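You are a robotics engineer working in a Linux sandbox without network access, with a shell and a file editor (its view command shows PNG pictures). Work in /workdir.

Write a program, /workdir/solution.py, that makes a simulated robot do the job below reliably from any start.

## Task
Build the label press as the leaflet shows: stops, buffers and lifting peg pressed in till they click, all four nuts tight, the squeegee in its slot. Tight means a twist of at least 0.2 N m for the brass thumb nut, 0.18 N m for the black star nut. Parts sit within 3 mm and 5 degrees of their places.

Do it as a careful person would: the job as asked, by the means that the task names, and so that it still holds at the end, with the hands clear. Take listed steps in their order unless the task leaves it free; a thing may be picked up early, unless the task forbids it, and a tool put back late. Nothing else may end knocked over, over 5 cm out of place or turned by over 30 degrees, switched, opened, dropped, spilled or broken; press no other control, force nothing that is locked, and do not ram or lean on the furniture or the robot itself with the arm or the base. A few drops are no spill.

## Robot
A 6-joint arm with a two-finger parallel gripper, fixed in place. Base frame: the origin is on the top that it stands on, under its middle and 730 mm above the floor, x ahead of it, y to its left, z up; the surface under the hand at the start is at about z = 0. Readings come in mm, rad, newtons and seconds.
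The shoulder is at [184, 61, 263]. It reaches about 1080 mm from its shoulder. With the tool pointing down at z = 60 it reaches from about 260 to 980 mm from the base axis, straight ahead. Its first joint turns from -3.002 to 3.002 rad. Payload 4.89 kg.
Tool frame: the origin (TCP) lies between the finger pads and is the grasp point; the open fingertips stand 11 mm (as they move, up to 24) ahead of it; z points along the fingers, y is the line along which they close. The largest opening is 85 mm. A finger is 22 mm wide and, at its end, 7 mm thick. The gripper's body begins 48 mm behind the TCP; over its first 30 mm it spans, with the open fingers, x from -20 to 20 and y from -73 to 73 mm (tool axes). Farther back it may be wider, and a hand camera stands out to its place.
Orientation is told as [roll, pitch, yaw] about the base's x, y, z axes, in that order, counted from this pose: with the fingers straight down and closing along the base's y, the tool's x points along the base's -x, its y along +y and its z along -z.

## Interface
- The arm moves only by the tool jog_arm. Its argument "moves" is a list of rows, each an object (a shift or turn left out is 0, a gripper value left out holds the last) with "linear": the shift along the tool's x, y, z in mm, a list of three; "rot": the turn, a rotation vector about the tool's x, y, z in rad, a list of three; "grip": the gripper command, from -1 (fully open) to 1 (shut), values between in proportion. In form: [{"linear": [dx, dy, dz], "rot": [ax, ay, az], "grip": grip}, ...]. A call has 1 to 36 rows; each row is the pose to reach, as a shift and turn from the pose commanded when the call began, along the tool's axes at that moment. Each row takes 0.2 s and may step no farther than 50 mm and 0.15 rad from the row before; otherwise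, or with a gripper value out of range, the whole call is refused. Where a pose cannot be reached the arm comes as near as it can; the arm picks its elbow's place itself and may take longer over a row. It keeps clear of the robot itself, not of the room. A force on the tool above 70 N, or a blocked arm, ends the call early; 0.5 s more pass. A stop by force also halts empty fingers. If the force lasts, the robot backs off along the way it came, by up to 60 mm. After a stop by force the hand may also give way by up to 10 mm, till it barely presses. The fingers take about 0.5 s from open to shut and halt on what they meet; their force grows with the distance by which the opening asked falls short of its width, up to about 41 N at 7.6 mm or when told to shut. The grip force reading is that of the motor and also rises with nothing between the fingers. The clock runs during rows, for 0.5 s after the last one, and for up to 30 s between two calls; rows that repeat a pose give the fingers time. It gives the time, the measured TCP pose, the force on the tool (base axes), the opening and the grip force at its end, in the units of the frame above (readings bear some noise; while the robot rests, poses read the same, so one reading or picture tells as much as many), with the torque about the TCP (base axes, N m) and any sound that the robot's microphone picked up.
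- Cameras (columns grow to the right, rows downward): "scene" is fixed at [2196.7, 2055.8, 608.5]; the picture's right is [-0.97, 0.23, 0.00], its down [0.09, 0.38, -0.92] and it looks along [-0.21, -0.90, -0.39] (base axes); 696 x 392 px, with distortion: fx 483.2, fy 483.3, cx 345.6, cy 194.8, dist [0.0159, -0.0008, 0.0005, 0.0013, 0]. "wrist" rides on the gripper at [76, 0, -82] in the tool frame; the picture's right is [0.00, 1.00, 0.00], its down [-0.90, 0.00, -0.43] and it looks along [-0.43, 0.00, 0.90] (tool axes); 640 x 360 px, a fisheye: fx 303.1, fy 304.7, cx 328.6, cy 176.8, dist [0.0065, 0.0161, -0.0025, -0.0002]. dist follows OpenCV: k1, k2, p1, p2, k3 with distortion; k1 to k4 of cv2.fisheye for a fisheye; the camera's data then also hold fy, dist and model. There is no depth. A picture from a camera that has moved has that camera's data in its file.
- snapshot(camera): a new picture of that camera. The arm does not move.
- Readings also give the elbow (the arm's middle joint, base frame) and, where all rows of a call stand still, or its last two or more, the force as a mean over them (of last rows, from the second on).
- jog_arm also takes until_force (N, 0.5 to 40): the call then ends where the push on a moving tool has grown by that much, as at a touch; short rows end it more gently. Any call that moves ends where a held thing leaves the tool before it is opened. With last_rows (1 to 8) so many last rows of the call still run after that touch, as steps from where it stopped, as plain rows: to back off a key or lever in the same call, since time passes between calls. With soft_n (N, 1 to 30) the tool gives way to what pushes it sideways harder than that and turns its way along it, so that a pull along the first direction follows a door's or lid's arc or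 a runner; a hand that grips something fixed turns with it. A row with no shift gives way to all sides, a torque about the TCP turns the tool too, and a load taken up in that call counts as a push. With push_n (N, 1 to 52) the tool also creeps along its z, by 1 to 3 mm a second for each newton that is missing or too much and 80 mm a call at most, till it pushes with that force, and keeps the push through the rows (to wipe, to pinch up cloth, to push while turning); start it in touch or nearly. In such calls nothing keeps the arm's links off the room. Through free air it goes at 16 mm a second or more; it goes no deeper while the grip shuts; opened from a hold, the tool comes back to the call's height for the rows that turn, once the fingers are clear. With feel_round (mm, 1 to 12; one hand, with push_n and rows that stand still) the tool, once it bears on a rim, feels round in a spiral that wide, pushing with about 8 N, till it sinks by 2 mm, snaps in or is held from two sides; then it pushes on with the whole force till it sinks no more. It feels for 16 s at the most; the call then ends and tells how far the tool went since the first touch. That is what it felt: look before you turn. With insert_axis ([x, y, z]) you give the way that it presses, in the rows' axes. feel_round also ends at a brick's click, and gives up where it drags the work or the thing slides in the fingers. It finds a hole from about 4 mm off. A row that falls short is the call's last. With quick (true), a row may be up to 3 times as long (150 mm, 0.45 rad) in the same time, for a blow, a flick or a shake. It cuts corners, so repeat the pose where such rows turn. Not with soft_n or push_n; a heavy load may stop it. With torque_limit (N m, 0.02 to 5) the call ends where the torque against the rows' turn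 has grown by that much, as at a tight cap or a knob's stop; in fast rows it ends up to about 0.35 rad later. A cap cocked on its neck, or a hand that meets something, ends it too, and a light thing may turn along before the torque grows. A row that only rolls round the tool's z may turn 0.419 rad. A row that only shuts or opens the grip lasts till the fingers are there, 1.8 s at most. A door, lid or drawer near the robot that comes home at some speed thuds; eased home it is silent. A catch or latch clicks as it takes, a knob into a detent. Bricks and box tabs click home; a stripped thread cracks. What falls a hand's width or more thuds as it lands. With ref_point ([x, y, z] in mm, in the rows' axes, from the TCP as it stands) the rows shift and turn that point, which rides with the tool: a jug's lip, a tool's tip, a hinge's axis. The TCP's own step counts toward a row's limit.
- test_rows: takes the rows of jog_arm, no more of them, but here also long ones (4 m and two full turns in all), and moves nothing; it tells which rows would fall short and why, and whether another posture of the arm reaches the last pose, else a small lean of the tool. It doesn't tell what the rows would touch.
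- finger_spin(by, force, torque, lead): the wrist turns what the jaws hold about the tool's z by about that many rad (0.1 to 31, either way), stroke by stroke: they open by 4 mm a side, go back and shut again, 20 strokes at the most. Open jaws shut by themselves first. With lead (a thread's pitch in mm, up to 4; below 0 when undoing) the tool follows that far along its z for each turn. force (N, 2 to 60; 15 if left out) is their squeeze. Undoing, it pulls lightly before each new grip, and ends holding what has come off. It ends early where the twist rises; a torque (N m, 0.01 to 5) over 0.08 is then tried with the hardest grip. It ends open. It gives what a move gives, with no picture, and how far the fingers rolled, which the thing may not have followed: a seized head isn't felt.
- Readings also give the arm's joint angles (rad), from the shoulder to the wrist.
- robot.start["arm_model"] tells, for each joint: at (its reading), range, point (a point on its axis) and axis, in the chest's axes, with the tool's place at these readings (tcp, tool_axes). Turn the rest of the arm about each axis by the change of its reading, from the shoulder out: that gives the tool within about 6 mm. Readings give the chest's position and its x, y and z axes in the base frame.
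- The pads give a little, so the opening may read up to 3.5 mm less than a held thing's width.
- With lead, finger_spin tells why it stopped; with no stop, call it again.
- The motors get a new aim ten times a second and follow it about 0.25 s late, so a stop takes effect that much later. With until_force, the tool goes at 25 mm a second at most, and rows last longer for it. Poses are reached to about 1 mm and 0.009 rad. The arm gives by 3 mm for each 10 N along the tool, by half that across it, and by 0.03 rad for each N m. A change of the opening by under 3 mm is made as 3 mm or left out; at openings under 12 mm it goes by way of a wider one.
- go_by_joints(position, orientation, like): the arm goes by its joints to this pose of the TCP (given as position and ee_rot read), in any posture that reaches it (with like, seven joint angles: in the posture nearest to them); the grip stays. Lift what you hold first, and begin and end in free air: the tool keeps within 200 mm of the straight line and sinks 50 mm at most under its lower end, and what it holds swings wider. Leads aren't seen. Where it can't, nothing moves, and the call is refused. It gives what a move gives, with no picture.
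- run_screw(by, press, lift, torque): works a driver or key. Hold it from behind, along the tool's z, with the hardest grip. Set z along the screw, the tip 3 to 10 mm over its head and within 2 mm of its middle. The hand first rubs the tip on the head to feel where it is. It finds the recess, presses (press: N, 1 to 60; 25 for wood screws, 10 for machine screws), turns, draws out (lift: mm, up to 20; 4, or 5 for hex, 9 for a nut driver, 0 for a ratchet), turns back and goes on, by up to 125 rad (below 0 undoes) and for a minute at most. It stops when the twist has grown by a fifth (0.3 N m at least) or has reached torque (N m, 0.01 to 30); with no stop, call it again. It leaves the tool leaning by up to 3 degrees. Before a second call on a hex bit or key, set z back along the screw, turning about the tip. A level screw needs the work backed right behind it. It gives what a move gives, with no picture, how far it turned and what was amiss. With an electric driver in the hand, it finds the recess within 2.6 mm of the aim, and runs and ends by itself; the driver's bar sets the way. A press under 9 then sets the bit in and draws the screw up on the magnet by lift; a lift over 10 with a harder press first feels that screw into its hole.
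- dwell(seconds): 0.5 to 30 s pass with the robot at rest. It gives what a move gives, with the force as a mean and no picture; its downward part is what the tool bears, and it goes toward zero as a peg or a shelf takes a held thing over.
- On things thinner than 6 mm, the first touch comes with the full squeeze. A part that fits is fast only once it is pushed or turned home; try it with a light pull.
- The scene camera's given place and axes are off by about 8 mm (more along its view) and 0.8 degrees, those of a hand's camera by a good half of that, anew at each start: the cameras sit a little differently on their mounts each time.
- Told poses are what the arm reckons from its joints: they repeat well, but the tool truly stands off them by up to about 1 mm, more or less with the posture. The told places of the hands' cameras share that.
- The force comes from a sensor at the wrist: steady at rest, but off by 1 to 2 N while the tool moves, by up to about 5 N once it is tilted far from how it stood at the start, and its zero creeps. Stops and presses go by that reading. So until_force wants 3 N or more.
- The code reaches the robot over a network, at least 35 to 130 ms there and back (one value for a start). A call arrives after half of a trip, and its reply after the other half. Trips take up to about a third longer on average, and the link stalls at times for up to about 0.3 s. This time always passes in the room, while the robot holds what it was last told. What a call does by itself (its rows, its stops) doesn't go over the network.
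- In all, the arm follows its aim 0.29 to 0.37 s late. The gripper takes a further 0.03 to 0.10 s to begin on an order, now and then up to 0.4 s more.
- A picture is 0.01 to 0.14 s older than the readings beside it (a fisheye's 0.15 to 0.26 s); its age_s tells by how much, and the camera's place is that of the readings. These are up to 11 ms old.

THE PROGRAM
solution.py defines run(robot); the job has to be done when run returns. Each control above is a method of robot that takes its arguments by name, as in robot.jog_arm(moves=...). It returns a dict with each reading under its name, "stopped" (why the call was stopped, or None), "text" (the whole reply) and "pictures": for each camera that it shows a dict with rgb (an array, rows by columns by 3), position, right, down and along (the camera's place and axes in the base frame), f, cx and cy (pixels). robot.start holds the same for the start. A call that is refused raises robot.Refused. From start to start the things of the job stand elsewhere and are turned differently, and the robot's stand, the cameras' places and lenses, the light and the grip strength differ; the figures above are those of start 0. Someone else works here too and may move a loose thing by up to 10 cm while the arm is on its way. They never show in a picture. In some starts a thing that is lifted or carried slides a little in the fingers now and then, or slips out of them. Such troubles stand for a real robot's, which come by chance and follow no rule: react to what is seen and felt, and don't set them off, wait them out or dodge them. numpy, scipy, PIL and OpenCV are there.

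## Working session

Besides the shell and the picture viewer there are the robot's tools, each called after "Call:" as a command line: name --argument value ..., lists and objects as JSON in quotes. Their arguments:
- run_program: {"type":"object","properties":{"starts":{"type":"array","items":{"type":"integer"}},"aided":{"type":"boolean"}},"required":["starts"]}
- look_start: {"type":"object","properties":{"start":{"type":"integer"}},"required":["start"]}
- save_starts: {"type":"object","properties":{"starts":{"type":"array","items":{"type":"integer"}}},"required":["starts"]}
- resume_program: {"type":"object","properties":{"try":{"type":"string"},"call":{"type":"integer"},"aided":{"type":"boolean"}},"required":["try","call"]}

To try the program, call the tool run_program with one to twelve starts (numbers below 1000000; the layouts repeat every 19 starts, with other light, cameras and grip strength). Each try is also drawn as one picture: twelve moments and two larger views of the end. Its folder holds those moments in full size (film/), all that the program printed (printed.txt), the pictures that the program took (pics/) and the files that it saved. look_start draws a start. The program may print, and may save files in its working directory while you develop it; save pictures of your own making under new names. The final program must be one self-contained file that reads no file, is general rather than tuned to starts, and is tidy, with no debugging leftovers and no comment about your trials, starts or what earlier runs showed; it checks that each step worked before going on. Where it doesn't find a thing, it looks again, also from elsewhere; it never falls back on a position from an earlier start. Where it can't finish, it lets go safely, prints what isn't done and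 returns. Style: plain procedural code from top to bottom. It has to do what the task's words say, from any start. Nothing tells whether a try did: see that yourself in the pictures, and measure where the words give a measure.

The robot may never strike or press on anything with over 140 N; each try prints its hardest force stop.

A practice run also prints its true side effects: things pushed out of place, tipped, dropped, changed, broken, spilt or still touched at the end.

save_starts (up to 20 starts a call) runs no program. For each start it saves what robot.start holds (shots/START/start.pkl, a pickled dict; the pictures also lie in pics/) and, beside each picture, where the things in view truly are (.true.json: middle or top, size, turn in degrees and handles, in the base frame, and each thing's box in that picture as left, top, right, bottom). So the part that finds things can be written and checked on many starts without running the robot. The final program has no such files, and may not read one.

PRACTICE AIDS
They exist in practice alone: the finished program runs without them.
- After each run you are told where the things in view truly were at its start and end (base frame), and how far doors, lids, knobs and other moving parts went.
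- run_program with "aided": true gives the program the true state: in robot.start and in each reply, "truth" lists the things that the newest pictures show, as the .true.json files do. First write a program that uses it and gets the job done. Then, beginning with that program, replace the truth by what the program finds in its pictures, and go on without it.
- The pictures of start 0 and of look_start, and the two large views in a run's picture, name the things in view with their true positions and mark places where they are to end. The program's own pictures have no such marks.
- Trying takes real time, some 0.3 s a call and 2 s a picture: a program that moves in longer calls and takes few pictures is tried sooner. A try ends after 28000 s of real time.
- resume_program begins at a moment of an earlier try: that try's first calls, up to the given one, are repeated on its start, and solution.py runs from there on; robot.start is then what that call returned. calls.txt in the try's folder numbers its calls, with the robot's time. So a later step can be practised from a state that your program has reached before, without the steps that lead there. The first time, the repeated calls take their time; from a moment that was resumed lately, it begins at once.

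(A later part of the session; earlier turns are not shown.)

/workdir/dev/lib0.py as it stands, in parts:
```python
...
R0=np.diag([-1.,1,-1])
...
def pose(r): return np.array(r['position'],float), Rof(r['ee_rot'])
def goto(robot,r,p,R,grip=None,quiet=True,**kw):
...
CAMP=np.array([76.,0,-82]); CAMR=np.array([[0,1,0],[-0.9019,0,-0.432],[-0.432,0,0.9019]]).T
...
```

View /workdir/dev/v.png

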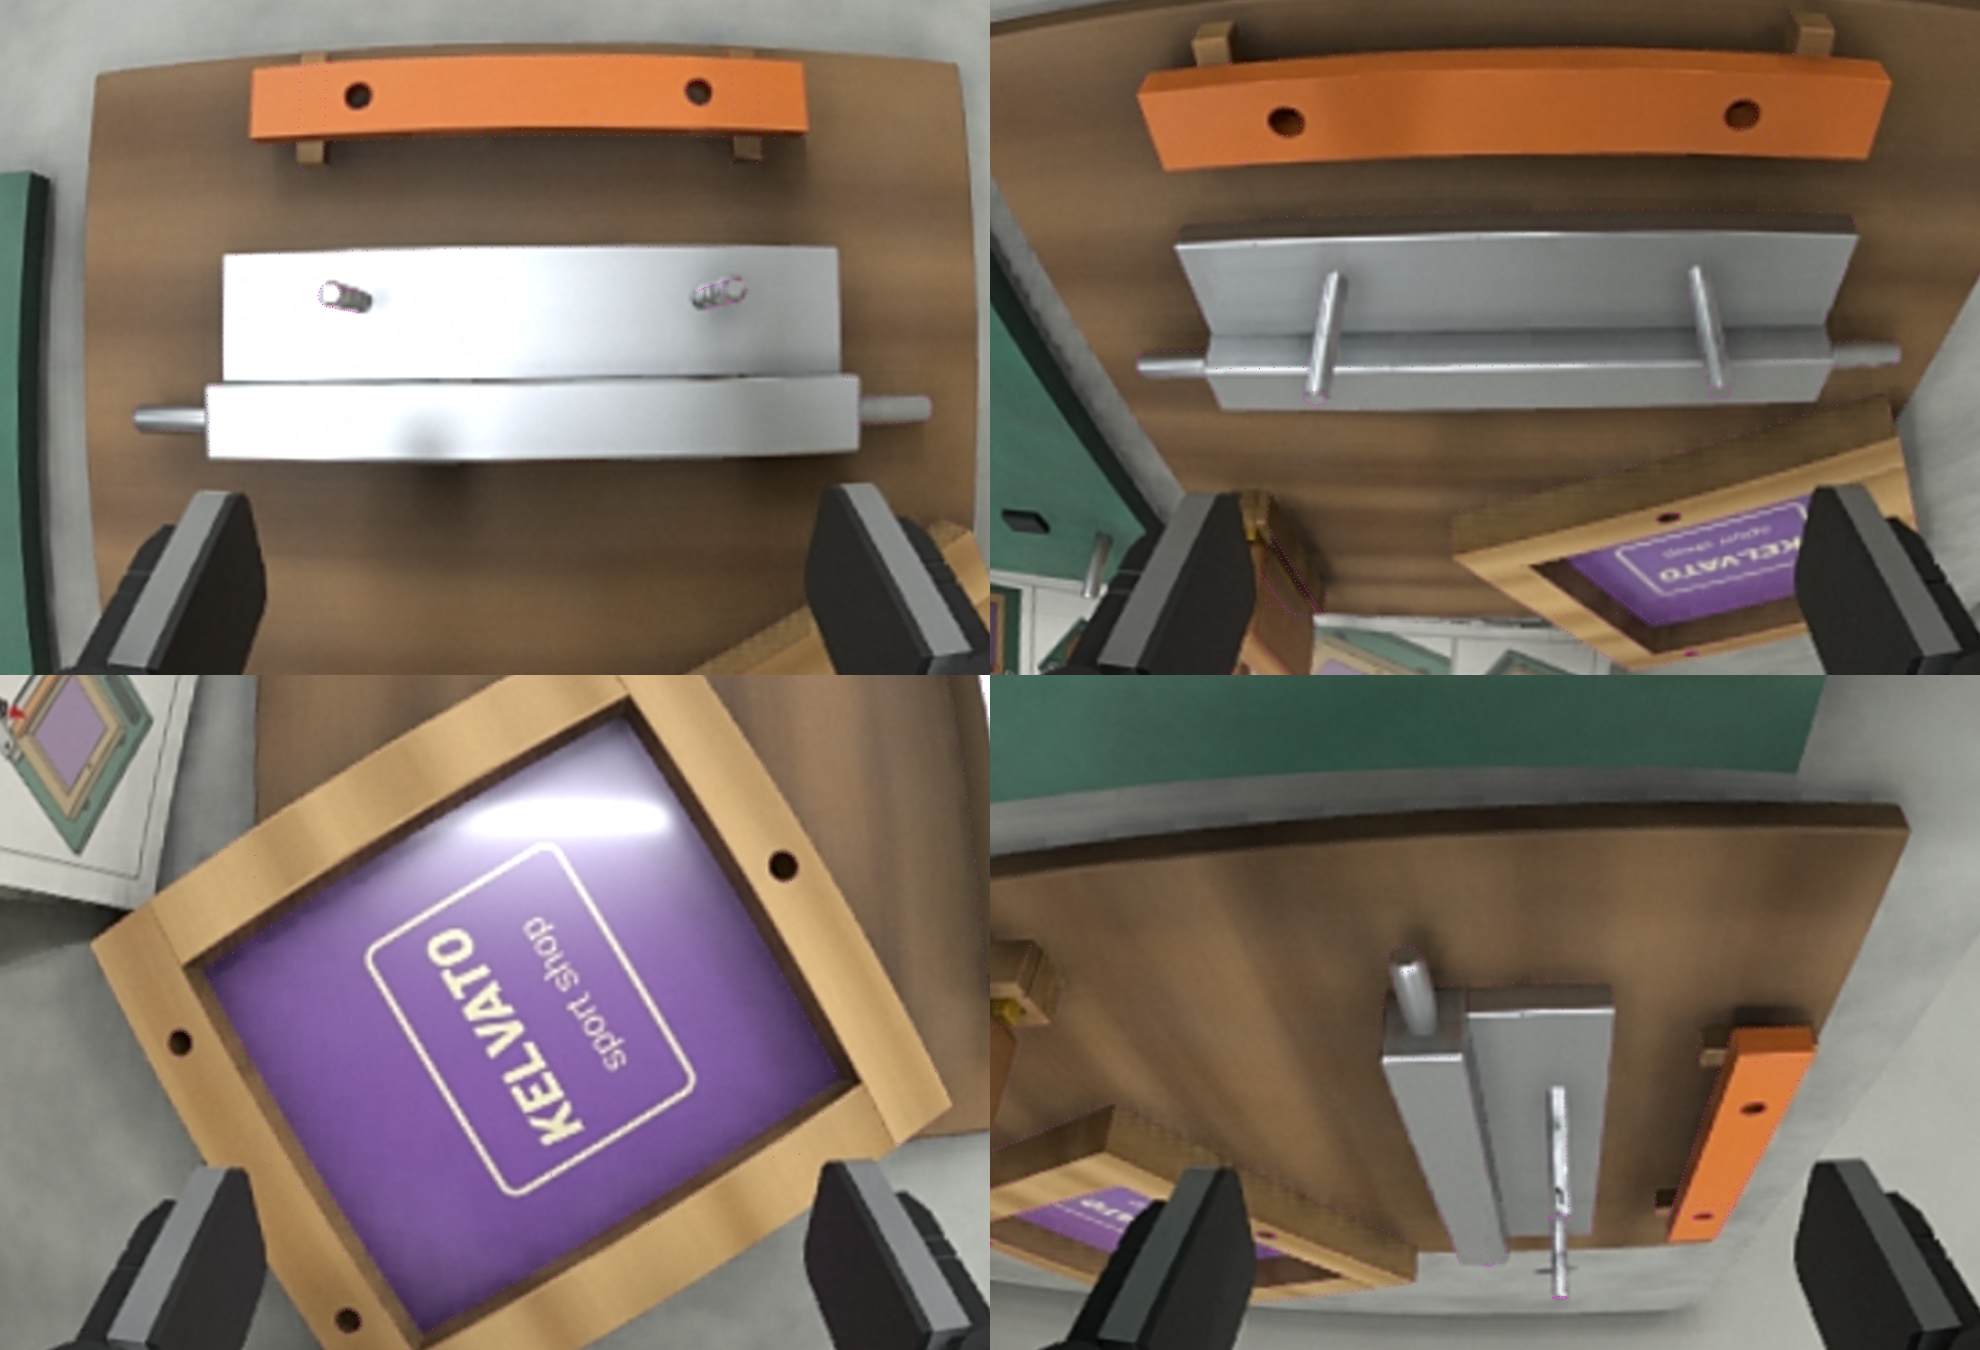

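```bash
cd /workdir; cat > solution.py <<'EOF'
import sys; sys.path.insert(0,'/workdir/dev')
from lib0 import *
import lib0, json
lib0.print=lambda *a,**k:None
def run(robot):
    r=robot.start
    log=[]; truth={}
    def note(s):
        for t in s.get('truth',[]): truth[(t['name'],tuple(t['centre']))]=t
    def L(target,dist,yaw,tilt):
        nonlocal r
        R=Rot.from_euler('z',yaw).as_matrix()@Rot.from_euler('y',0.4467-tilt).as_matrix()@R0
        c=np.array(target,float)-dist*(R@CAMR[:,2]); p=c-R@CAMP
        r=goto(robot,r,p,R)
        s=robot.snapshot(camera='wrist'); note(s)
        log.append({k:v for k,v in r.items() if k not in('pictures','truth')})
    def get(n):
        c=[t for (a,b),t in truth.items() if a==n]
        return c[0] if c else None
    note(r)
    p,R=pose(r)
    r=goto(robot,r,[p[0],p[1],390],R)
    for y in (-750,-420,-90): L([430,y,0],460,0,0)
    b=np.array(get('press base')['centre'][:2]+[10])
    f=get('fittings board'); f=np.array(f['centre'][:2]+[10]) if f else np.array(get('blue shim')['centre'][:2]+[10])+[25,70,0]
    for dx,dy in [(-85,65),(75,65),(75,-65),(-85,-65)]: L(f+[dx,dy,0],200,0,0.15)
    L(b,260,0,0.0); L(b,280,-1.57,0.0); L(b,300,-3.1,0.447); L([200,-430,100],420,-3.1,0.6); L(b,280,-3.1,0.1); L(b,280,-1.57,0.447);  L(b,280,0,0.3); L(b,280,1.4,0.2)
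    h=np.array(get('hinge bar')['centre']); s=np.array(get('label screen')['centre']); q=np.array(get('small squeegee')['centre']); o=np.array(get('orange clamp strip')['centre'])
    L(q,230,0,0.1); L(s,280,0,0.1); L(h,240,0,0.1); L(o,200,0,0.1)
    pickle.dump((log,list(truth.values())),open('log.pkl','wb'))
EOF
```

```text
(no output)
```

Call:
run_program --starts '[0,1,2,3,4,5,6,7,8,9]' --aided true

```text
start 0: the program ran to its end; ended at 53 s after 39 calls; force stops 0; side effects: none; picture: runs/009_start0/film.png
truly, at the start (base frame, mm): press base middle [442.0, -339.0, 26.0], turned 90.0 degrees; blue shim middle [417.0, -129.0, 20.0], turned 90.0 degrees; white bearing block middle [320.0, -79.0, 16.0], turned 77.0 degrees; keeper plate middle [417.0, -9.0, 21.0], turned 90.0 degrees; blue shim middle [417.0, -69.0, 20.0], turned 90.0 degrees; white bearing block middle [330.0, 16.0, 16.0], turned -180.0 degrees; keeper plate middle [417.0, 51.0, 21.0], turned 90.0 degrees; hinge bar middle [522.0, -628.0, 31.0], turned 93.0 degrees; label screen middle [316.0, -693.0, 18.0], turned 129.0 degrees; orange clamp strip middle [632.0, -597.0, 4.0], turned 95.0 degrees; small squeegee middle [354.0, -532.0, 38.0], turned 93.0 degrees; red lay stop middle [334.0, 71.0, 16.0], turned 12.0 degrees; red lay stop middle [457.0, -167.0, 16.0], turned 20.0 degrees; red lay stop middle [531.0, -59.0, 16.0], turned -65.0 degrees; black buffer middle [562.0, -17.0, 23.0], turned 90.0 degrees; black buffer middle [537.0, -123.0, 18.0], turned 165.0 degrees
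truly, at the end (base frame, mm): press base middle [442.0, -339.0, 26.0], turned 90.0 degrees; blue shim middle [417.0, -129.0, 20.0], turned 90.0 degrees; white bearing block middle [320.0, -79.0, 16.0], turned 77.0 degrees; keeper plate middle [417.0, -9.0, 21.0], turned 90.0 degrees; blue shim middle [417.0, -69.0, 20.0], turned 90.0 degrees; white bearing block middle [330.0, 16.0, 16.0], turned -180.0 degrees; keeper plate middle [417.0, 51.0, 21.0], turned 90.0 degrees; hinge bar middle [522.0, -628.0, 31.0], turned 93.0 degrees; label screen middle [316.0, -693.0, 18.0], turned 129.0 degrees; orange clamp strip middle [632.0, -597.0, 4.0], turned 95.0 degrees; small squeegee middle [354.0, -532.0, 38.0], turned 93.0 degrees; black star nut middle [500.0, -9.0, 17.0], turned 90.0 degrees; black star nut middle [517.0, 88.0, 17.0], turned 133.0 degrees; screen board middle [440.0, -632.0, 12.0], turned 93.0 degrees

start 1: the program ran to its end; ended at 53 s after 39 calls; force stops 0; side effects: none; picture: runs/009_start1/film.png
truly, at the start (base frame, mm): press base middle [442.0, -389.0, 26.0], turned 90.0 degrees; blue shim middle [417.0, -179.0, 19.0], turned 90.0 degrees; white bearing block middle [329.0, -111.0, 16.0], turned 56.0 degrees; keeper plate middle [417.0, -59.0, 21.0], turned 90.0 degrees; blue shim middle [417.0, -119.0, 19.0], turned 90.0 degrees; white bearing block middle [330.0, -34.0, 16.0], turned -180.0 degrees; keeper plate middle [417.0, 1.0, 21.0], turned 90.0 degrees; hinge bar middle [508.0, -688.0, 31.0], turned 95.0 degrees; label screen middle [338.0, -797.0, 18.0], turned 44.0 degrees; orange clamp strip middle [603.0, -678.0, 14.0], turned 87.0 degrees; small squeegee middle [337.0, -598.0, 38.0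], turned 95.0 degrees; red lay stop middle [562.0, -199.0, 22.0], turned 90.0 degrees; red lay stop middle [468.0, -215.0, 16.0], turned -79.0 degrees; red lay stop middle [322.0, -187.0, 16.0], turned 82.0 degrees; black buffer middle [562.0, -67.0, 23.0], turned 90.0 degrees; black buffer middle [532.0, -12.0, 18.0], turned -172.0 degrees
truly, at the end (base frame, mm): press base middle [442.0, -389.0, 26.0], turned 90.0 degrees; blue shim middle [417.0, -179.0, 19.0], turned 90.0 degrees; white bearing block middle [329.0, -111.0, 16.0], turned 56.0 degrees; keeper plate middle [417.0, -59.0, 21.0], turned 90.0 degrees; blue shim middle [417.0, -119.0, 19.0], turned 90.0 degrees; white bearing block middle [330.0, -34.0, 16.0], turned -180.0 degrees; keeper plate middle [417.0, 1.0, 21.0], turned 90.0 degrees; hinge bar middle [508.0, -688.0, 31.0], turned 95.0 degrees; label screen middle [338.0, -797.0, 18.0], turned 44.0 degrees; orange clamp strip middle [603.0, -678.0, 14.0], turned 87.0 degrees; small squeegee middle [337.0, -598.0, 38.0], turned 95.0 degrees; screen board middle [426.0, -695.0, 11.0], turned 95.0 degrees

start 2: the program ran to its end; ended at 52 s after 39 calls; force stops 0; side effects: none; picture: runs/009_start2/film.png
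truly, at the start (base frame, mm): press base middle [467.0, -426.0, 26.0], turned -91.0 degrees; blue shim middle [417.0, -229.0, 20.0], turned 90.0 degrees; white bearing block middle [330.0, -194.0, 16.0], turned -180.0 degrees; keeper plate middle [417.0, -109.0, 21.0], turned 90.0 degrees; blue shim middle [417.0, -169.0, 20.0], turned 90.0 degrees; white bearing block middle [324.0, -107.0, 16.0], turned -67.0 degrees; keeper plate middle [417.0, -49.0, 21.0], turned 90.0 degrees; hinge bar middle [523.0, -728.0, 31.0], turned 91.0 degrees; label screen middle [346.0, -860.0, 18.0], turned -41.0 degrees; orange clamp strip middle [590.0, -727.0, 21.0], turned 91.0 degrees; small squeegee middle [387.0, -700.0, 38.0], turned -102.0 degrees; red lay stop middle [399.0, -265.0, 16.0], turned 172.0 degrees; red lay stop middle [531.0, -101.0, 16.0], turned 47.0 degrees; red lay stop middle [343.0, -247.0, 16.0], turned -163.0 degrees; black buffer middle [563.0, -160.0, 23.0], turned -65.0 degrees; black buffer middle [491.0, -109.0, 18.0], turned 70.0 degrees
truly, at the end (base frame, mm): press base middle [467.0, -426.0, 26.0], turned -91.0 degrees; blue shim middle [417.0, -229.0, 20.0], turned 90.0 degrees; white bearing block middle [330.0, -194.0, 16.0], turned -180.0 degrees; keeper plate middle [417.0, -109.0, 21.0], turned 90.0 degrees; blue shim middle [417.0, -169.0, 20.0], turned 90.0 degrees; white bearing block middle [324.0, -107.0, 16.0], turned -67.0 degrees; keeper plate middle [417.0, -49.0, 21.0], turned 90.0 degrees; hinge bar middle [523.0, -728.0, 31.0], turned 91.0 degrees; label screen middle [346.0, -860.0, 18.0], turned -41.0 degrees; orange clamp strip middle [590.0, -727.0, 21.0], turned 91.0 degrees; small squeegee middle [387.0,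 -700.0, 38.0], turned -102.0 degrees; red lay stop middle [399.0, -265.0, 16.0], turned 172.0 degrees; red lay stop middle [343.0, -247.0, 16.0], turned -163.0 degrees; brass thumb nut middle [478.0, -256.0, 17.0], turned 104.0 degrees; screen board middle [440.0, -729.0, 12.0], turned 91.0 degrees

start 3: the program ran to its end; ended at 54 s after 39 calls; force stops 0; side effects: none; picture: runs/009_start3/film.png
truly, at the start (base frame, mm): press base middle [506.0, -432.0, 26.0], turned -176.0 degrees; blue shim middle [417.0, -229.0, 20.0], turned 90.0 degrees; white bearing block middle [343.0, -238.0, 16.0], turned -17.0 degrees; keeper plate middle [417.0, -109.0, 21.0], turned 90.0 degrees; blue shim middle [417.0, -169.0, 20.0], turned 90.0 degrees; white bearing block middle [322.0, -64.0, 16.0], turned 4.0 degrees; keeper plate middle [417.0, -49.0, 21.0], turned 90.0 degrees; hinge bar middle [524.0, -739.0, 31.0], turned 90.0 degrees; label screen middle [328.0, -864.0, 18.0], turned 36.0 degrees; orange clamp strip middle [594.0, -702.0, 19.0], turned 79.0 degrees; small squeegee middle [362.0, -634.0, 38.0], turned 90.0 degrees; red lay stop middle [562.0, -205.0, 22.0], turned 90.0 degrees; red lay stop middle [327.0, -151.0, 16.0], turned -100.0 degrees; black buffer middle [562.0, -117.0, 23.0], turned 90.0 degrees; black buffer middle [562.0, -73.0, 23.0], turned 90.0 degrees; brass thumb nut middle [519.0, -246.0, 17.0], turned -19.0 degrees
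truly, at the end (base frame, mm): press base middle [506.0, -432.0, 26.0], turned -176.0 degrees; blue shim middle [417.0, -229.0, 20.0], turned 90.0 degrees; white bearing block middle [343.0, -238.0, 16.0], turned -17.0 degrees; keeper plate middle [417.0, -109.0, 21.0], turned 90.0 degrees; blue shim middle [417.0, -169.0, 20.0], turned 90.0 degrees; white bearing block middle [322.0, -64.0, 16.0], turned 4.0 degrees; keeper plate middle [417.0, -49.0, 21.0], turned 90.0 degrees; hinge bar middle [524.0, -739.0, 31.0], turned 90.0 degrees; label screen middle [328.0, -864.0, 18.0], turned 36.0 degrees; orange clamp strip middle [594.0, -702.0, 19.0], turned 79.0 degrees; small squeegee middle [362.0, -634.0, 38.0], turned 90.0 degrees; red lay stop middle [562.0, -249.0, 22.0], turned 90.0 degrees; brass thumb nut middle [519.0, -246.0, 17.0], turned -19.0 degrees; yellow lifting peg middle [562.0, -29.0, 28.0], turned 90.0 degrees; screen board middle [442.0, -739.0, 12.0], turned 90.0 degrees

start 4: the program ran to its end; ended at 51 s after 39 calls; force stops 0; side effects: none; picture: runs/009_start4/film.png
truly, at the start (base frame, mm): press base middle [442.0, -439.0, 26.0], turned 90.0 degrees; blue shim middle [417.0, -229.0, 20.0], turned 90.0 degrees; white bearing block middle [330.0, -194.0, 16.0], turned 180.0 degrees; keeper plate middle [417.0, -109.0, 21.0], turned 90.0 degrees; blue shim middle [417.0, -169.0, 20.0], turned 90.0 degrees; white bearing block middle [330.0, -84.0, 16.0], turned 180.0 degrees; keeper plate middle [417.0, -49.0, 21.0], turned 90.0 degrees; hinge bar middle [539.0, -860.0, 31.0], turned 83.0 degrees; label screen middle [361.0, -849.0, 18.0], turned 109.0 degrees; orange clamp strip middle [626.0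, -730.0, 11.0], turned -105.0 degrees; small squeegee middle [371.0, -656.0, 38.0], turned 88.0 degrees; red lay stop middle [493.0, -199.0, 16.0], turned -61.0 degrees; red lay stop middle [475.0, -160.0, 16.0], turned 105.0 degrees; red lay stop middle [341.0, -263.0, 16.0], turned 170.0 degrees; black buffer middle [524.0, -72.0, 18.0], turned 164.0 degrees; black buffer middle [562.0, -73.0, 23.0], turned 90.0 degrees
truly, at the end (base frame, mm): press base middle [442.0, -439.0, 26.0], turned 90.0 degrees; white bearing block middle [330.0, -194.0, 16.0], turned 180.0 degrees; keeper plate middle [417.0, -109.0, 21.0], turned 90.0 degrees; white bearing block middle [330.0, -84.0, 16.0], turned 180.0 degrees; keeper plate middle [417.0, -49.0, 21.0], turned 90.0 degrees; hinge bar middle [539.0, -860.0, 31.0], turned 83.0 degrees; label screen middle [361.0, -849.0, 18.0], turned 109.0 degrees; orange clamp strip middle [626.0, -730.0, 11.0], turned -105.0 degrees; small squeegee middle [371.0, -656.0, 38.0], turned 88.0 degrees; red lay stop middle [341.0, -263.0, 16.0], turned 170.0 degrees; brass thumb nut middle [484.0, -265.0, 17.0], turned 131.0 degrees; screen board middle [447.0, -764.0, 12.0], turned 88.0 degrees

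start 5: the program ran to its end; ended at 52 s after 39 calls; force stops 0; side effects: none; picture: runs/009_start5/film.png
truly, at the start (base frame, mm): press base middle [442.0, -439.0, 26.0], turned 90.0 degrees; blue shim middle [417.0, -229.0, 19.0], turned 90.0 degrees; white bearing block middle [323.0, -238.0, 16.0], turned -68.0 degrees; keeper plate middle [417.0, -109.0, 21.0], turned 90.0 degrees; blue shim middle [417.0, -169.0, 19.0], turned 90.0 degrees; white bearing block middle [314.0, -56.0, 16.0], turned 0.0 degrees; keeper plate middle [417.0, -49.0, 21.0], turned 90.0 degrees; hinge bar middle [531.0, -750.0, 31.0], turned -98.0 degrees; label screen middle [313.0, -847.0, 18.0], turned 154.0 degrees; orange clamp strip middle [614.0, -739.0, 9.0], turned -91.0 degrees; small squeegee middle [358.0, -671.0, 38.0], turned 89.0 degrees; red lay stop middle [532.0, -233.0, 16.0], turned -168.0 degrees; red lay stop middle [478.0, -267.0, 16.0], turned 110.0 degrees; red lay stop middle [562.0, -161.0, 22.0], turned 90.0 degrees; black buffer middle [354.0, -89.0, 18.0], turned 0.0 degrees; black buffer middle [334.0, -160.0, 18.0], turned 0.0 degrees
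truly, at the end (base frame, mm): press base middle [442.0, -439.0, 26.0], turned 90.0 degrees; blue shim middle [417.0, -229.0, 19.0], turned 90.0 degrees; white bearing block middle [323.0, -238.0, 16.0], turned -68.0 degrees; keeper plate middle [417.0, -109.0, 21.0], turned 90.0 degrees; white bearing block middle [314.0, -56.0, 16.0], turned 0.0 degrees; keeper plate middle [417.0, -49.0, 21.0], turned 90.0 degrees; hinge bar middle [531.0, -750.0, 31.0], turned -98.0 degrees; label screen middle [313.0, -847.0, 18.0], turned 154.0 degrees; orange clamp strip middle [614.0, -739.0, 9.0], turned -91.0 degrees; small squeegee middle [358.0, -671.0, 38.0], turned 89.0 degrees; red lay stop middle [532.0, -233.0, 16.0], turned -168.0 degrees; red lay stop middle [478.0, -267.0, 16.0], turned 110.0 degrees; brass thumb nut middle [500.0, -229.0, 17.0], turned 90.0 degrees; screen board middle [437.0, -777.0, 11.0], turned 89.0 degrees

start 6: the program ran to its end; ended at 56 s after 39 calls; force stops 0; side effects: none; picture: runs/009_start6/film.png
truly, at the start (base frame, mm): press base middle [392.0, -439.0, 26.0], turned 90.0 degrees; blue shim middle [352.0, -240.0, 20.0], turned 87.0 degrees; white bearing block middle [266.0, -239.0, 16.0], turned -18.0 degrees; keeper plate middle [359.0, -120.0, 21.0], turned 87.0 degrees; blue shim middle [356.0, -180.0, 20.0], turned 87.0 degrees; white bearing block middle [267.0, -27.0, 16.0], turned -87.0 degrees; keeper plate middle [363.0, -61.0, 21.0], turned 87.0 degrees; hinge bar middle [475.0, -743.0, 31.0], turned 95.0 degrees; label screen middle [290.0, -842.0, 18.0], turned -142.0 degrees; orange clamp strip middle [542.0, -691.0, 20.0], turned 104.0 degrees; small squeegee middle [303.0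, -654.0, 38.0], turned 95.0 degrees; black buffer middle [481.0, -87.0, 18.0], turned -141.0 degrees; brass thumb nut middle [431.0, -197.0, 17.0], turned -61.0 degrees; black star nut middle [285.0, -132.0, 17.0], turned 126.0 degrees; black star nut middle [454.0, -44.0, 17.0], turned 119.0 degrees; yellow lifting peg middle [509.0, -49.0, 28.0], turned 87.0 degrees
truly, at the end (base frame, mm): press base middle [392.0, -439.0, 26.0], turned 90.0 degrees; white bearing block middle [266.0, -239.0, 16.0], turned -18.0 degrees; keeper plate middle [359.0, -120.0, 21.0], turned 87.0 degrees; blue shim middle [356.0, -180.0, 20.0], turned 87.0 degrees; white bearing block middle [267.0, -27.0, 16.0], turned -87.0 degrees; keeper plate middle [363.0, -61.0, 21.0], turned 87.0 degrees; hinge bar middle [475.0, -743.0, 31.0], turned 95.0 degrees; label screen middle [290.0, -842.0, 18.0], turned -142.0 degrees; orange clamp strip middle [542.0, -691.0, 20.0], turned 104.0 degrees; small squeegee middle [303.0, -654.0, 38.0], turned 95.0 degrees; brass thumb nut middle [450.0, -266.0, 17.0], turned -128.0 degrees; screen board middle [393.0, -751.0, 12.0], turned 95.0 degrees

start 7: the program ran to its end; ended at 51 s after 39 calls; force stops 0; side effects: none; picture: runs/009_start7/film.png
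truly, at the start (base frame, mm): press base middle [442.0, -439.0, 26.0], turned 90.0 degrees; blue shim middle [390.0, -228.0, 19.0], turned 84.0 degrees; white bearing block middle [323.0, -230.0, 16.0], turned 159.0 degrees; keeper plate middle [402.0, -109.0, 21.0], turned 84.0 degrees; blue shim middle [396.0, -168.0, 19.0], turned 84.0 degrees; white bearing block middle [318.0, -75.0, 16.0], turned 174.0 degrees; keeper plate middle [408.0, -49.0, 21.0], turned 84.0 degrees; hinge bar middle [520.0, -739.0, 31.0], turned 87.0 degrees; label screen middle [331.0, -853.0, 18.0], turned -108.0 degrees; orange clamp strip middle [594.0, -798.0, 21.0], turned 105.0 degrees; small squeegee middle [363.0, -626.0, 38.0], turned 87.0 degrees; red lay stop middle [532.0, -263.0, 22.0], turned 84.0 degrees; red lay stop middle [512.0, -201.0, 16.0], turned 1.0 degrees; red lay stop middle [487.0, -17.0, 16.0], turned -93.0 degrees; black buffer middle [546.0, -131.0, 23.0], turned 84.0 degrees; black buffer middle [550.0, -87.0, 23.0], turned 84.0 degrees
truly, at the end (base frame, mm): press base middle [442.0, -439.0, 26.0], turned 90.0 degrees; blue shim middle [390.0, -228.0, 19.0], turned 84.0 degrees; white bearing block middle [323.0, -230.0, 16.0], turned 159.0 degrees; keeper plate middle [402.0, -109.0, 21.0], turned 84.0 degrees; white bearing block middle [318.0, -75.0, 16.0], turned 174.0 degrees; keeper plate middle [408.0, -49.0, 21.0], turned 84.0 degrees; hinge bar middle [520.0, -739.0, 31.0], turned 87.0 degrees; label screen middle [331.0, -853.0, 18.0], turned -108.0 degrees; orange clamp strip middle [594.0, -798.0, 21.0], turned 105.0 degrees; small squeegee middle [363.0, -626.0, 38.0], turned 87.0 degrees; red lay stop middle [532.0, -263.0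, 22.0], turned 84.0 degrees; red lay stop middle [512.0, -201.0, 16.0], turned 1.0 degrees; brass thumb nut middle [473.0, -236.0, 17.0], turned 84.0 degrees; screen board middle [437.0, -735.0, 11.0], turned 87.0 degrees

start 8: the program ran to its end; ended at 55 s after 39 calls; force stops 0; side effects: none; picture: runs/009_start8/film.png
truly, at the start (base frame, mm): press base middle [391.0, -439.0, 26.0], turned 90.0 degrees; blue shim middle [360.0, -220.0, 20.0], turned 90.0 degrees; white bearing block middle [287.0, -229.0, 16.0], turned -160.0 degrees; keeper plate middle [361.0, -100.0, 21.0], turned 90.0 degrees; blue shim middle [361.0, -160.0, 20.0], turned 90.0 degrees; white bearing block middle [274.0, -74.0, 16.0], turned 180.0 degrees; keeper plate middle [361.0, -40.0, 21.0], turned 90.0 degrees; hinge bar middle [493.0, -756.0, 31.0], turned 100.0 degrees; label screen middle [292.0, -865.0, 18.0], turned -150.0 degrees; orange clamp strip middle [555.0, -774.0, 21.0], turned 94.0 degrees; small squeegee middle [387.0, -660.0, 38.0], turned 59.0 degrees; red lay stop middle [478.0, -153.0, 16.0], turned 67.0 degrees; red lay stop middle [428.0, -190.0, 16.0], turned 115.0 degrees; red lay stop middle [462.0, -64.0, 16.0], turned 108.0 degrees; black buffer middle [466.0, -208.0, 18.0], turned 120.0 degrees; black buffer middle [506.0, -64.0, 23.0], turned 90.0 degrees
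truly, at the end (base frame, mm): press base middle [391.0, -439.0, 26.0], turned 90.0 degrees; white bearing block middle [287.0, -229.0, 16.0], turned -160.0 degrees; white bearing block middle [274.0, -74.0, 16.0], turned 180.0 degrees; hinge bar middle [493.0, -756.0, 31.0], turned 100.0 degrees; label screen middle [292.0, -865.0, 18.0], turned -150.0 degrees; orange clamp strip middle [555.0, -774.0, 21.0], turned 94.0 degrees; small squeegee middle [387.0, -660.0, 38.0], turned 59.0 degrees; brass thumb nut middle [453.0, -250.0, 17.0], turned -141.0 degrees; screen board middle [405.0, -785.0, 12.0], turned 94.0 degrees

start 9: the program ran to its end; ended at 50 s after 39 calls; force stops 0; side effects: none; picture: runs/009_start9/film.png
truly, at the start (base frame, mm): press base middle [392.0, -439.0, 26.0], turned 90.0 degrees; blue shim middle [366.0, -231.0, 20.0], turned 94.0 degrees; white bearing block middle [277.0, -203.0, 16.0], turned -176.0 degrees; keeper plate middle [357.0, -111.0, 21.0], turned 94.0 degrees; blue shim middle [362.0, -171.0, 20.0], turned 94.0 degrees; white bearing block middle [253.0, -125.0, 16.0], turned 99.0 degrees; keeper plate middle [352.0, -52.0, 21.0], turned 94.0 degrees; hinge bar middle [465.0, -784.0, 31.0], turned 81.0 degrees; label screen middle [265.0, -852.0, 18.0], turned -155.0 degrees; orange clamp strip middle [555.0, -743.0, 21.0], turned 98.0 degrees; small squeegee middle [320.0, -656.0, 38.0], turned 81.0 degrees; red lay stop middle [512.0, -240.0, 22.0], turned 94.0 degrees; red lay stop middle [277.0, -269.0, 16.0], turned -134.0 degrees; red lay stop middle [465.0, -109.0, 16.0], turned -165.0 degrees; black buffer middle [502.0, -108.0, 23.0], turned 94.0 degrees; black buffer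 middle [410.0, -6.0, 18.0], turned 151.0 degrees
truly, at the end (base frame, mm): press base middle [392.0, -439.0, 26.0], turned 90.0 degrees; blue shim middle [366.0, -231.0, 20.0], turned 94.0 degrees; white bearing block middle [277.0, -203.0, 16.0], turned -176.0 degrees; keeper plate middle [357.0, -111.0, 21.0], turned 94.0 degrees; white bearing block middle [253.0, -125.0, 16.0], turned 99.0 degrees; keeper plate middle [352.0, -52.0, 21.0], turned 94.0 degrees; hinge bar middle [465.0, -784.0, 31.0], turned 81.0 degrees; label screen middle [265.0, -852.0, 18.0], turned -155.0 degrees; orange clamp strip middle [555.0, -743.0, 21.0], turned 98.0 degrees; small squeegee middle [320.0, -656.0, 38.0], turned 81.0 degrees; red lay stop middle [512.0, -240.0, 22.0], turned 94.0 degrees; red lay stop middle [277.0, -269.0, 16.0], turned -134.0 degrees; brass thumb nut middle [449.0, -225.0, 17.0], turned 94.0 degrees; screen board middle [383.0, -772.0, 12.0], turned 81.0 degrees
```

```bash
cd /workdir; ls; ls dev runs | head -80; cat solution.py; cat dev/lib0.py
```

```text
dev
pics
runs
shots
solution.py
start0
dev:
__pycache__
ba1.py
ba2.py
cal0.npy
cal14.npy
cam.py
dv.py
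g1.py
g2.py
g3.py
g4.py
leaf0.png
leaf1.png
leaf2.png
lib0.py
m0.png
m1.png
m2.png
m3.png
me15.npy
mont.py
o1.py
shapes.py
truth_all.txt
v.png
v1.png
v2.png
vis.py

runs:
002_start1
003_start0
004_start0
005_start0
006_start0
007_start0
008_start15
009_start0
009_start1
009_start2
009_start3
009_start4
009_start5
009_start6
009_start7
009_start8
009_start9
import sys; sys.path.insert(0,'/workdir/dev')
from lib0 import *
import lib0, json
lib0.print=lambda *a,**k:None
def run(robot):
    r=robot.start
    log=[]; truth={}
    def note(s):
        for t in s.get('truth',[]): truth[(t['name'],tuple(t['centre']))]=t
    def L(target,dist,yaw,tilt):
        nonlocal r
        R=Rot.from_euler('z',yaw).as_matrix()@Rot.from_euler('y',0.4467-tilt).as_matrix()@R0
        c=np.array(target,float)-dist*(R@CAMR[:,2]); p=c-R@CAMP
        r=goto(robot,r,p,R)
        s=robot.snapshot(camera='wrist'); note(s)
        log.append({k:v for k,v in r.items() if k not in('pictures','truth')})
    def get(n):
        c=[t for (a,b),t in truth.items() if a==n]
        return c[0] if c else None
    note(r)
    p,R=pose(r)
    r=goto(robot,r,[p[0],p[1],390],R)
    for y in (-750,-420,-90): L([430,y,0],460,0,0)
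    b=np.array(get('press base')['centre'][:2]+[10])
    f=get('fittings board'); f=np.array(f['centre'][:2]+[10]) if f else np.array(get('blue shim')['centre'][:2]+[10])+[25,70,0]
    for dx,dy in [(-85,65),(75,65),(75,-65),(-85,-65)]: L(f+[dx,dy,0],200,0,0.15)
    L(b,260,0,0.0); L(b,280,-1.57,0.0); L(b,300,-3.1,0.447); L([200,-430,100],420,-3.1,0.6); L(b,280,-3.1,0.1); L(b,280,-1.57,0.447);  L(b,280,0,0.3); L(b,280,1.4,0.2)
    h=np.array(get('hinge bar')['centre']); s=np.array(get('label screen')['centre']); q=np.array(get('small squeegee')['centre']); o=np.array(get('orange clamp strip')['centre'])
    L(q,230,0,0.1); L(s,280,0,0.1); L(h,240,0,0.1); L(o,200,0,0.1)
    pickle.dump((log,list(truth.values())),open('log.pkl','wb'))
import numpy as np, cv2, os, pickle, sys
from scipy.spatial.transform import Rotation as Rot
R0=np.diag([-1.,1,-1])
def Rof(rpy): return Rot.from_euler('xyz',rpy).as_matrix()@R0
def pose(r): return np.array(r['position'],float), Rof(r['ee_rot'])
def goto(robot,r,p,R,grip=None,quiet=True,**kw):
    p0,Ra=pose(r)
    d=Ra.T@(np.array(p,float)-p0); rv=Rot.from_matrix(Ra.T@R).as_rotvec()
    n=int(max(1,np.ceil(np.linalg.norm(d)/45),np.ceil(np.linalg.norm(rv)/0.14)))
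    rows=[{'linear':list(d*(i+1)/n),'rot':list(rv*(i+1)/n)} for i in range(n)]
    rows+=[dict(rows[-1])]*2
    if grip is not None:
        for x in rows: x['grip']=grip
    r=robot.jog_arm(moves=rows,**kw)
    print(np.round(p,1),r['position'],r['ee_rot'],r['stopped'])
    if not quiet: print(r['text'])
    return r
CAMP=np.array([76.,0,-82]); CAMR=np.array([[0,1,0],[-0.9019,0,-0.432],[-0.432,0,0.9019]]).T
def tool_for_cam(c,right,along):
    down=np.cross(along,right)
    Rc=np.c_[right,down,along]
    R=Rc@CAMR.T
    R=Rot.from_matrix(R).as_matrix()
    return c-R@CAMP,R
def look(robot,r,target,dist,yaw,tilt=0.0,grip=None):
    """camera looks at target from dist; yaw as the tool's yaw; tilt = angle of view from vertical (0.447 = tool upright)"""
    R=Rof([0,0,0]); 
    R=Rot.from_euler('z',yaw).as_matrix()@Rot.from_euler('y',0.4467-tilt).as_matrix()@R
    along=R@CAMR[:,2]
    c=np.array(target,float)-dist*along
    p=c-R@CAMP
    r=goto(robot,r,p,R,grip=grip)
    r=robot.dwell(seconds=0.5)
    s=robot.snapshot(camera='wrist')
    return r,s
```

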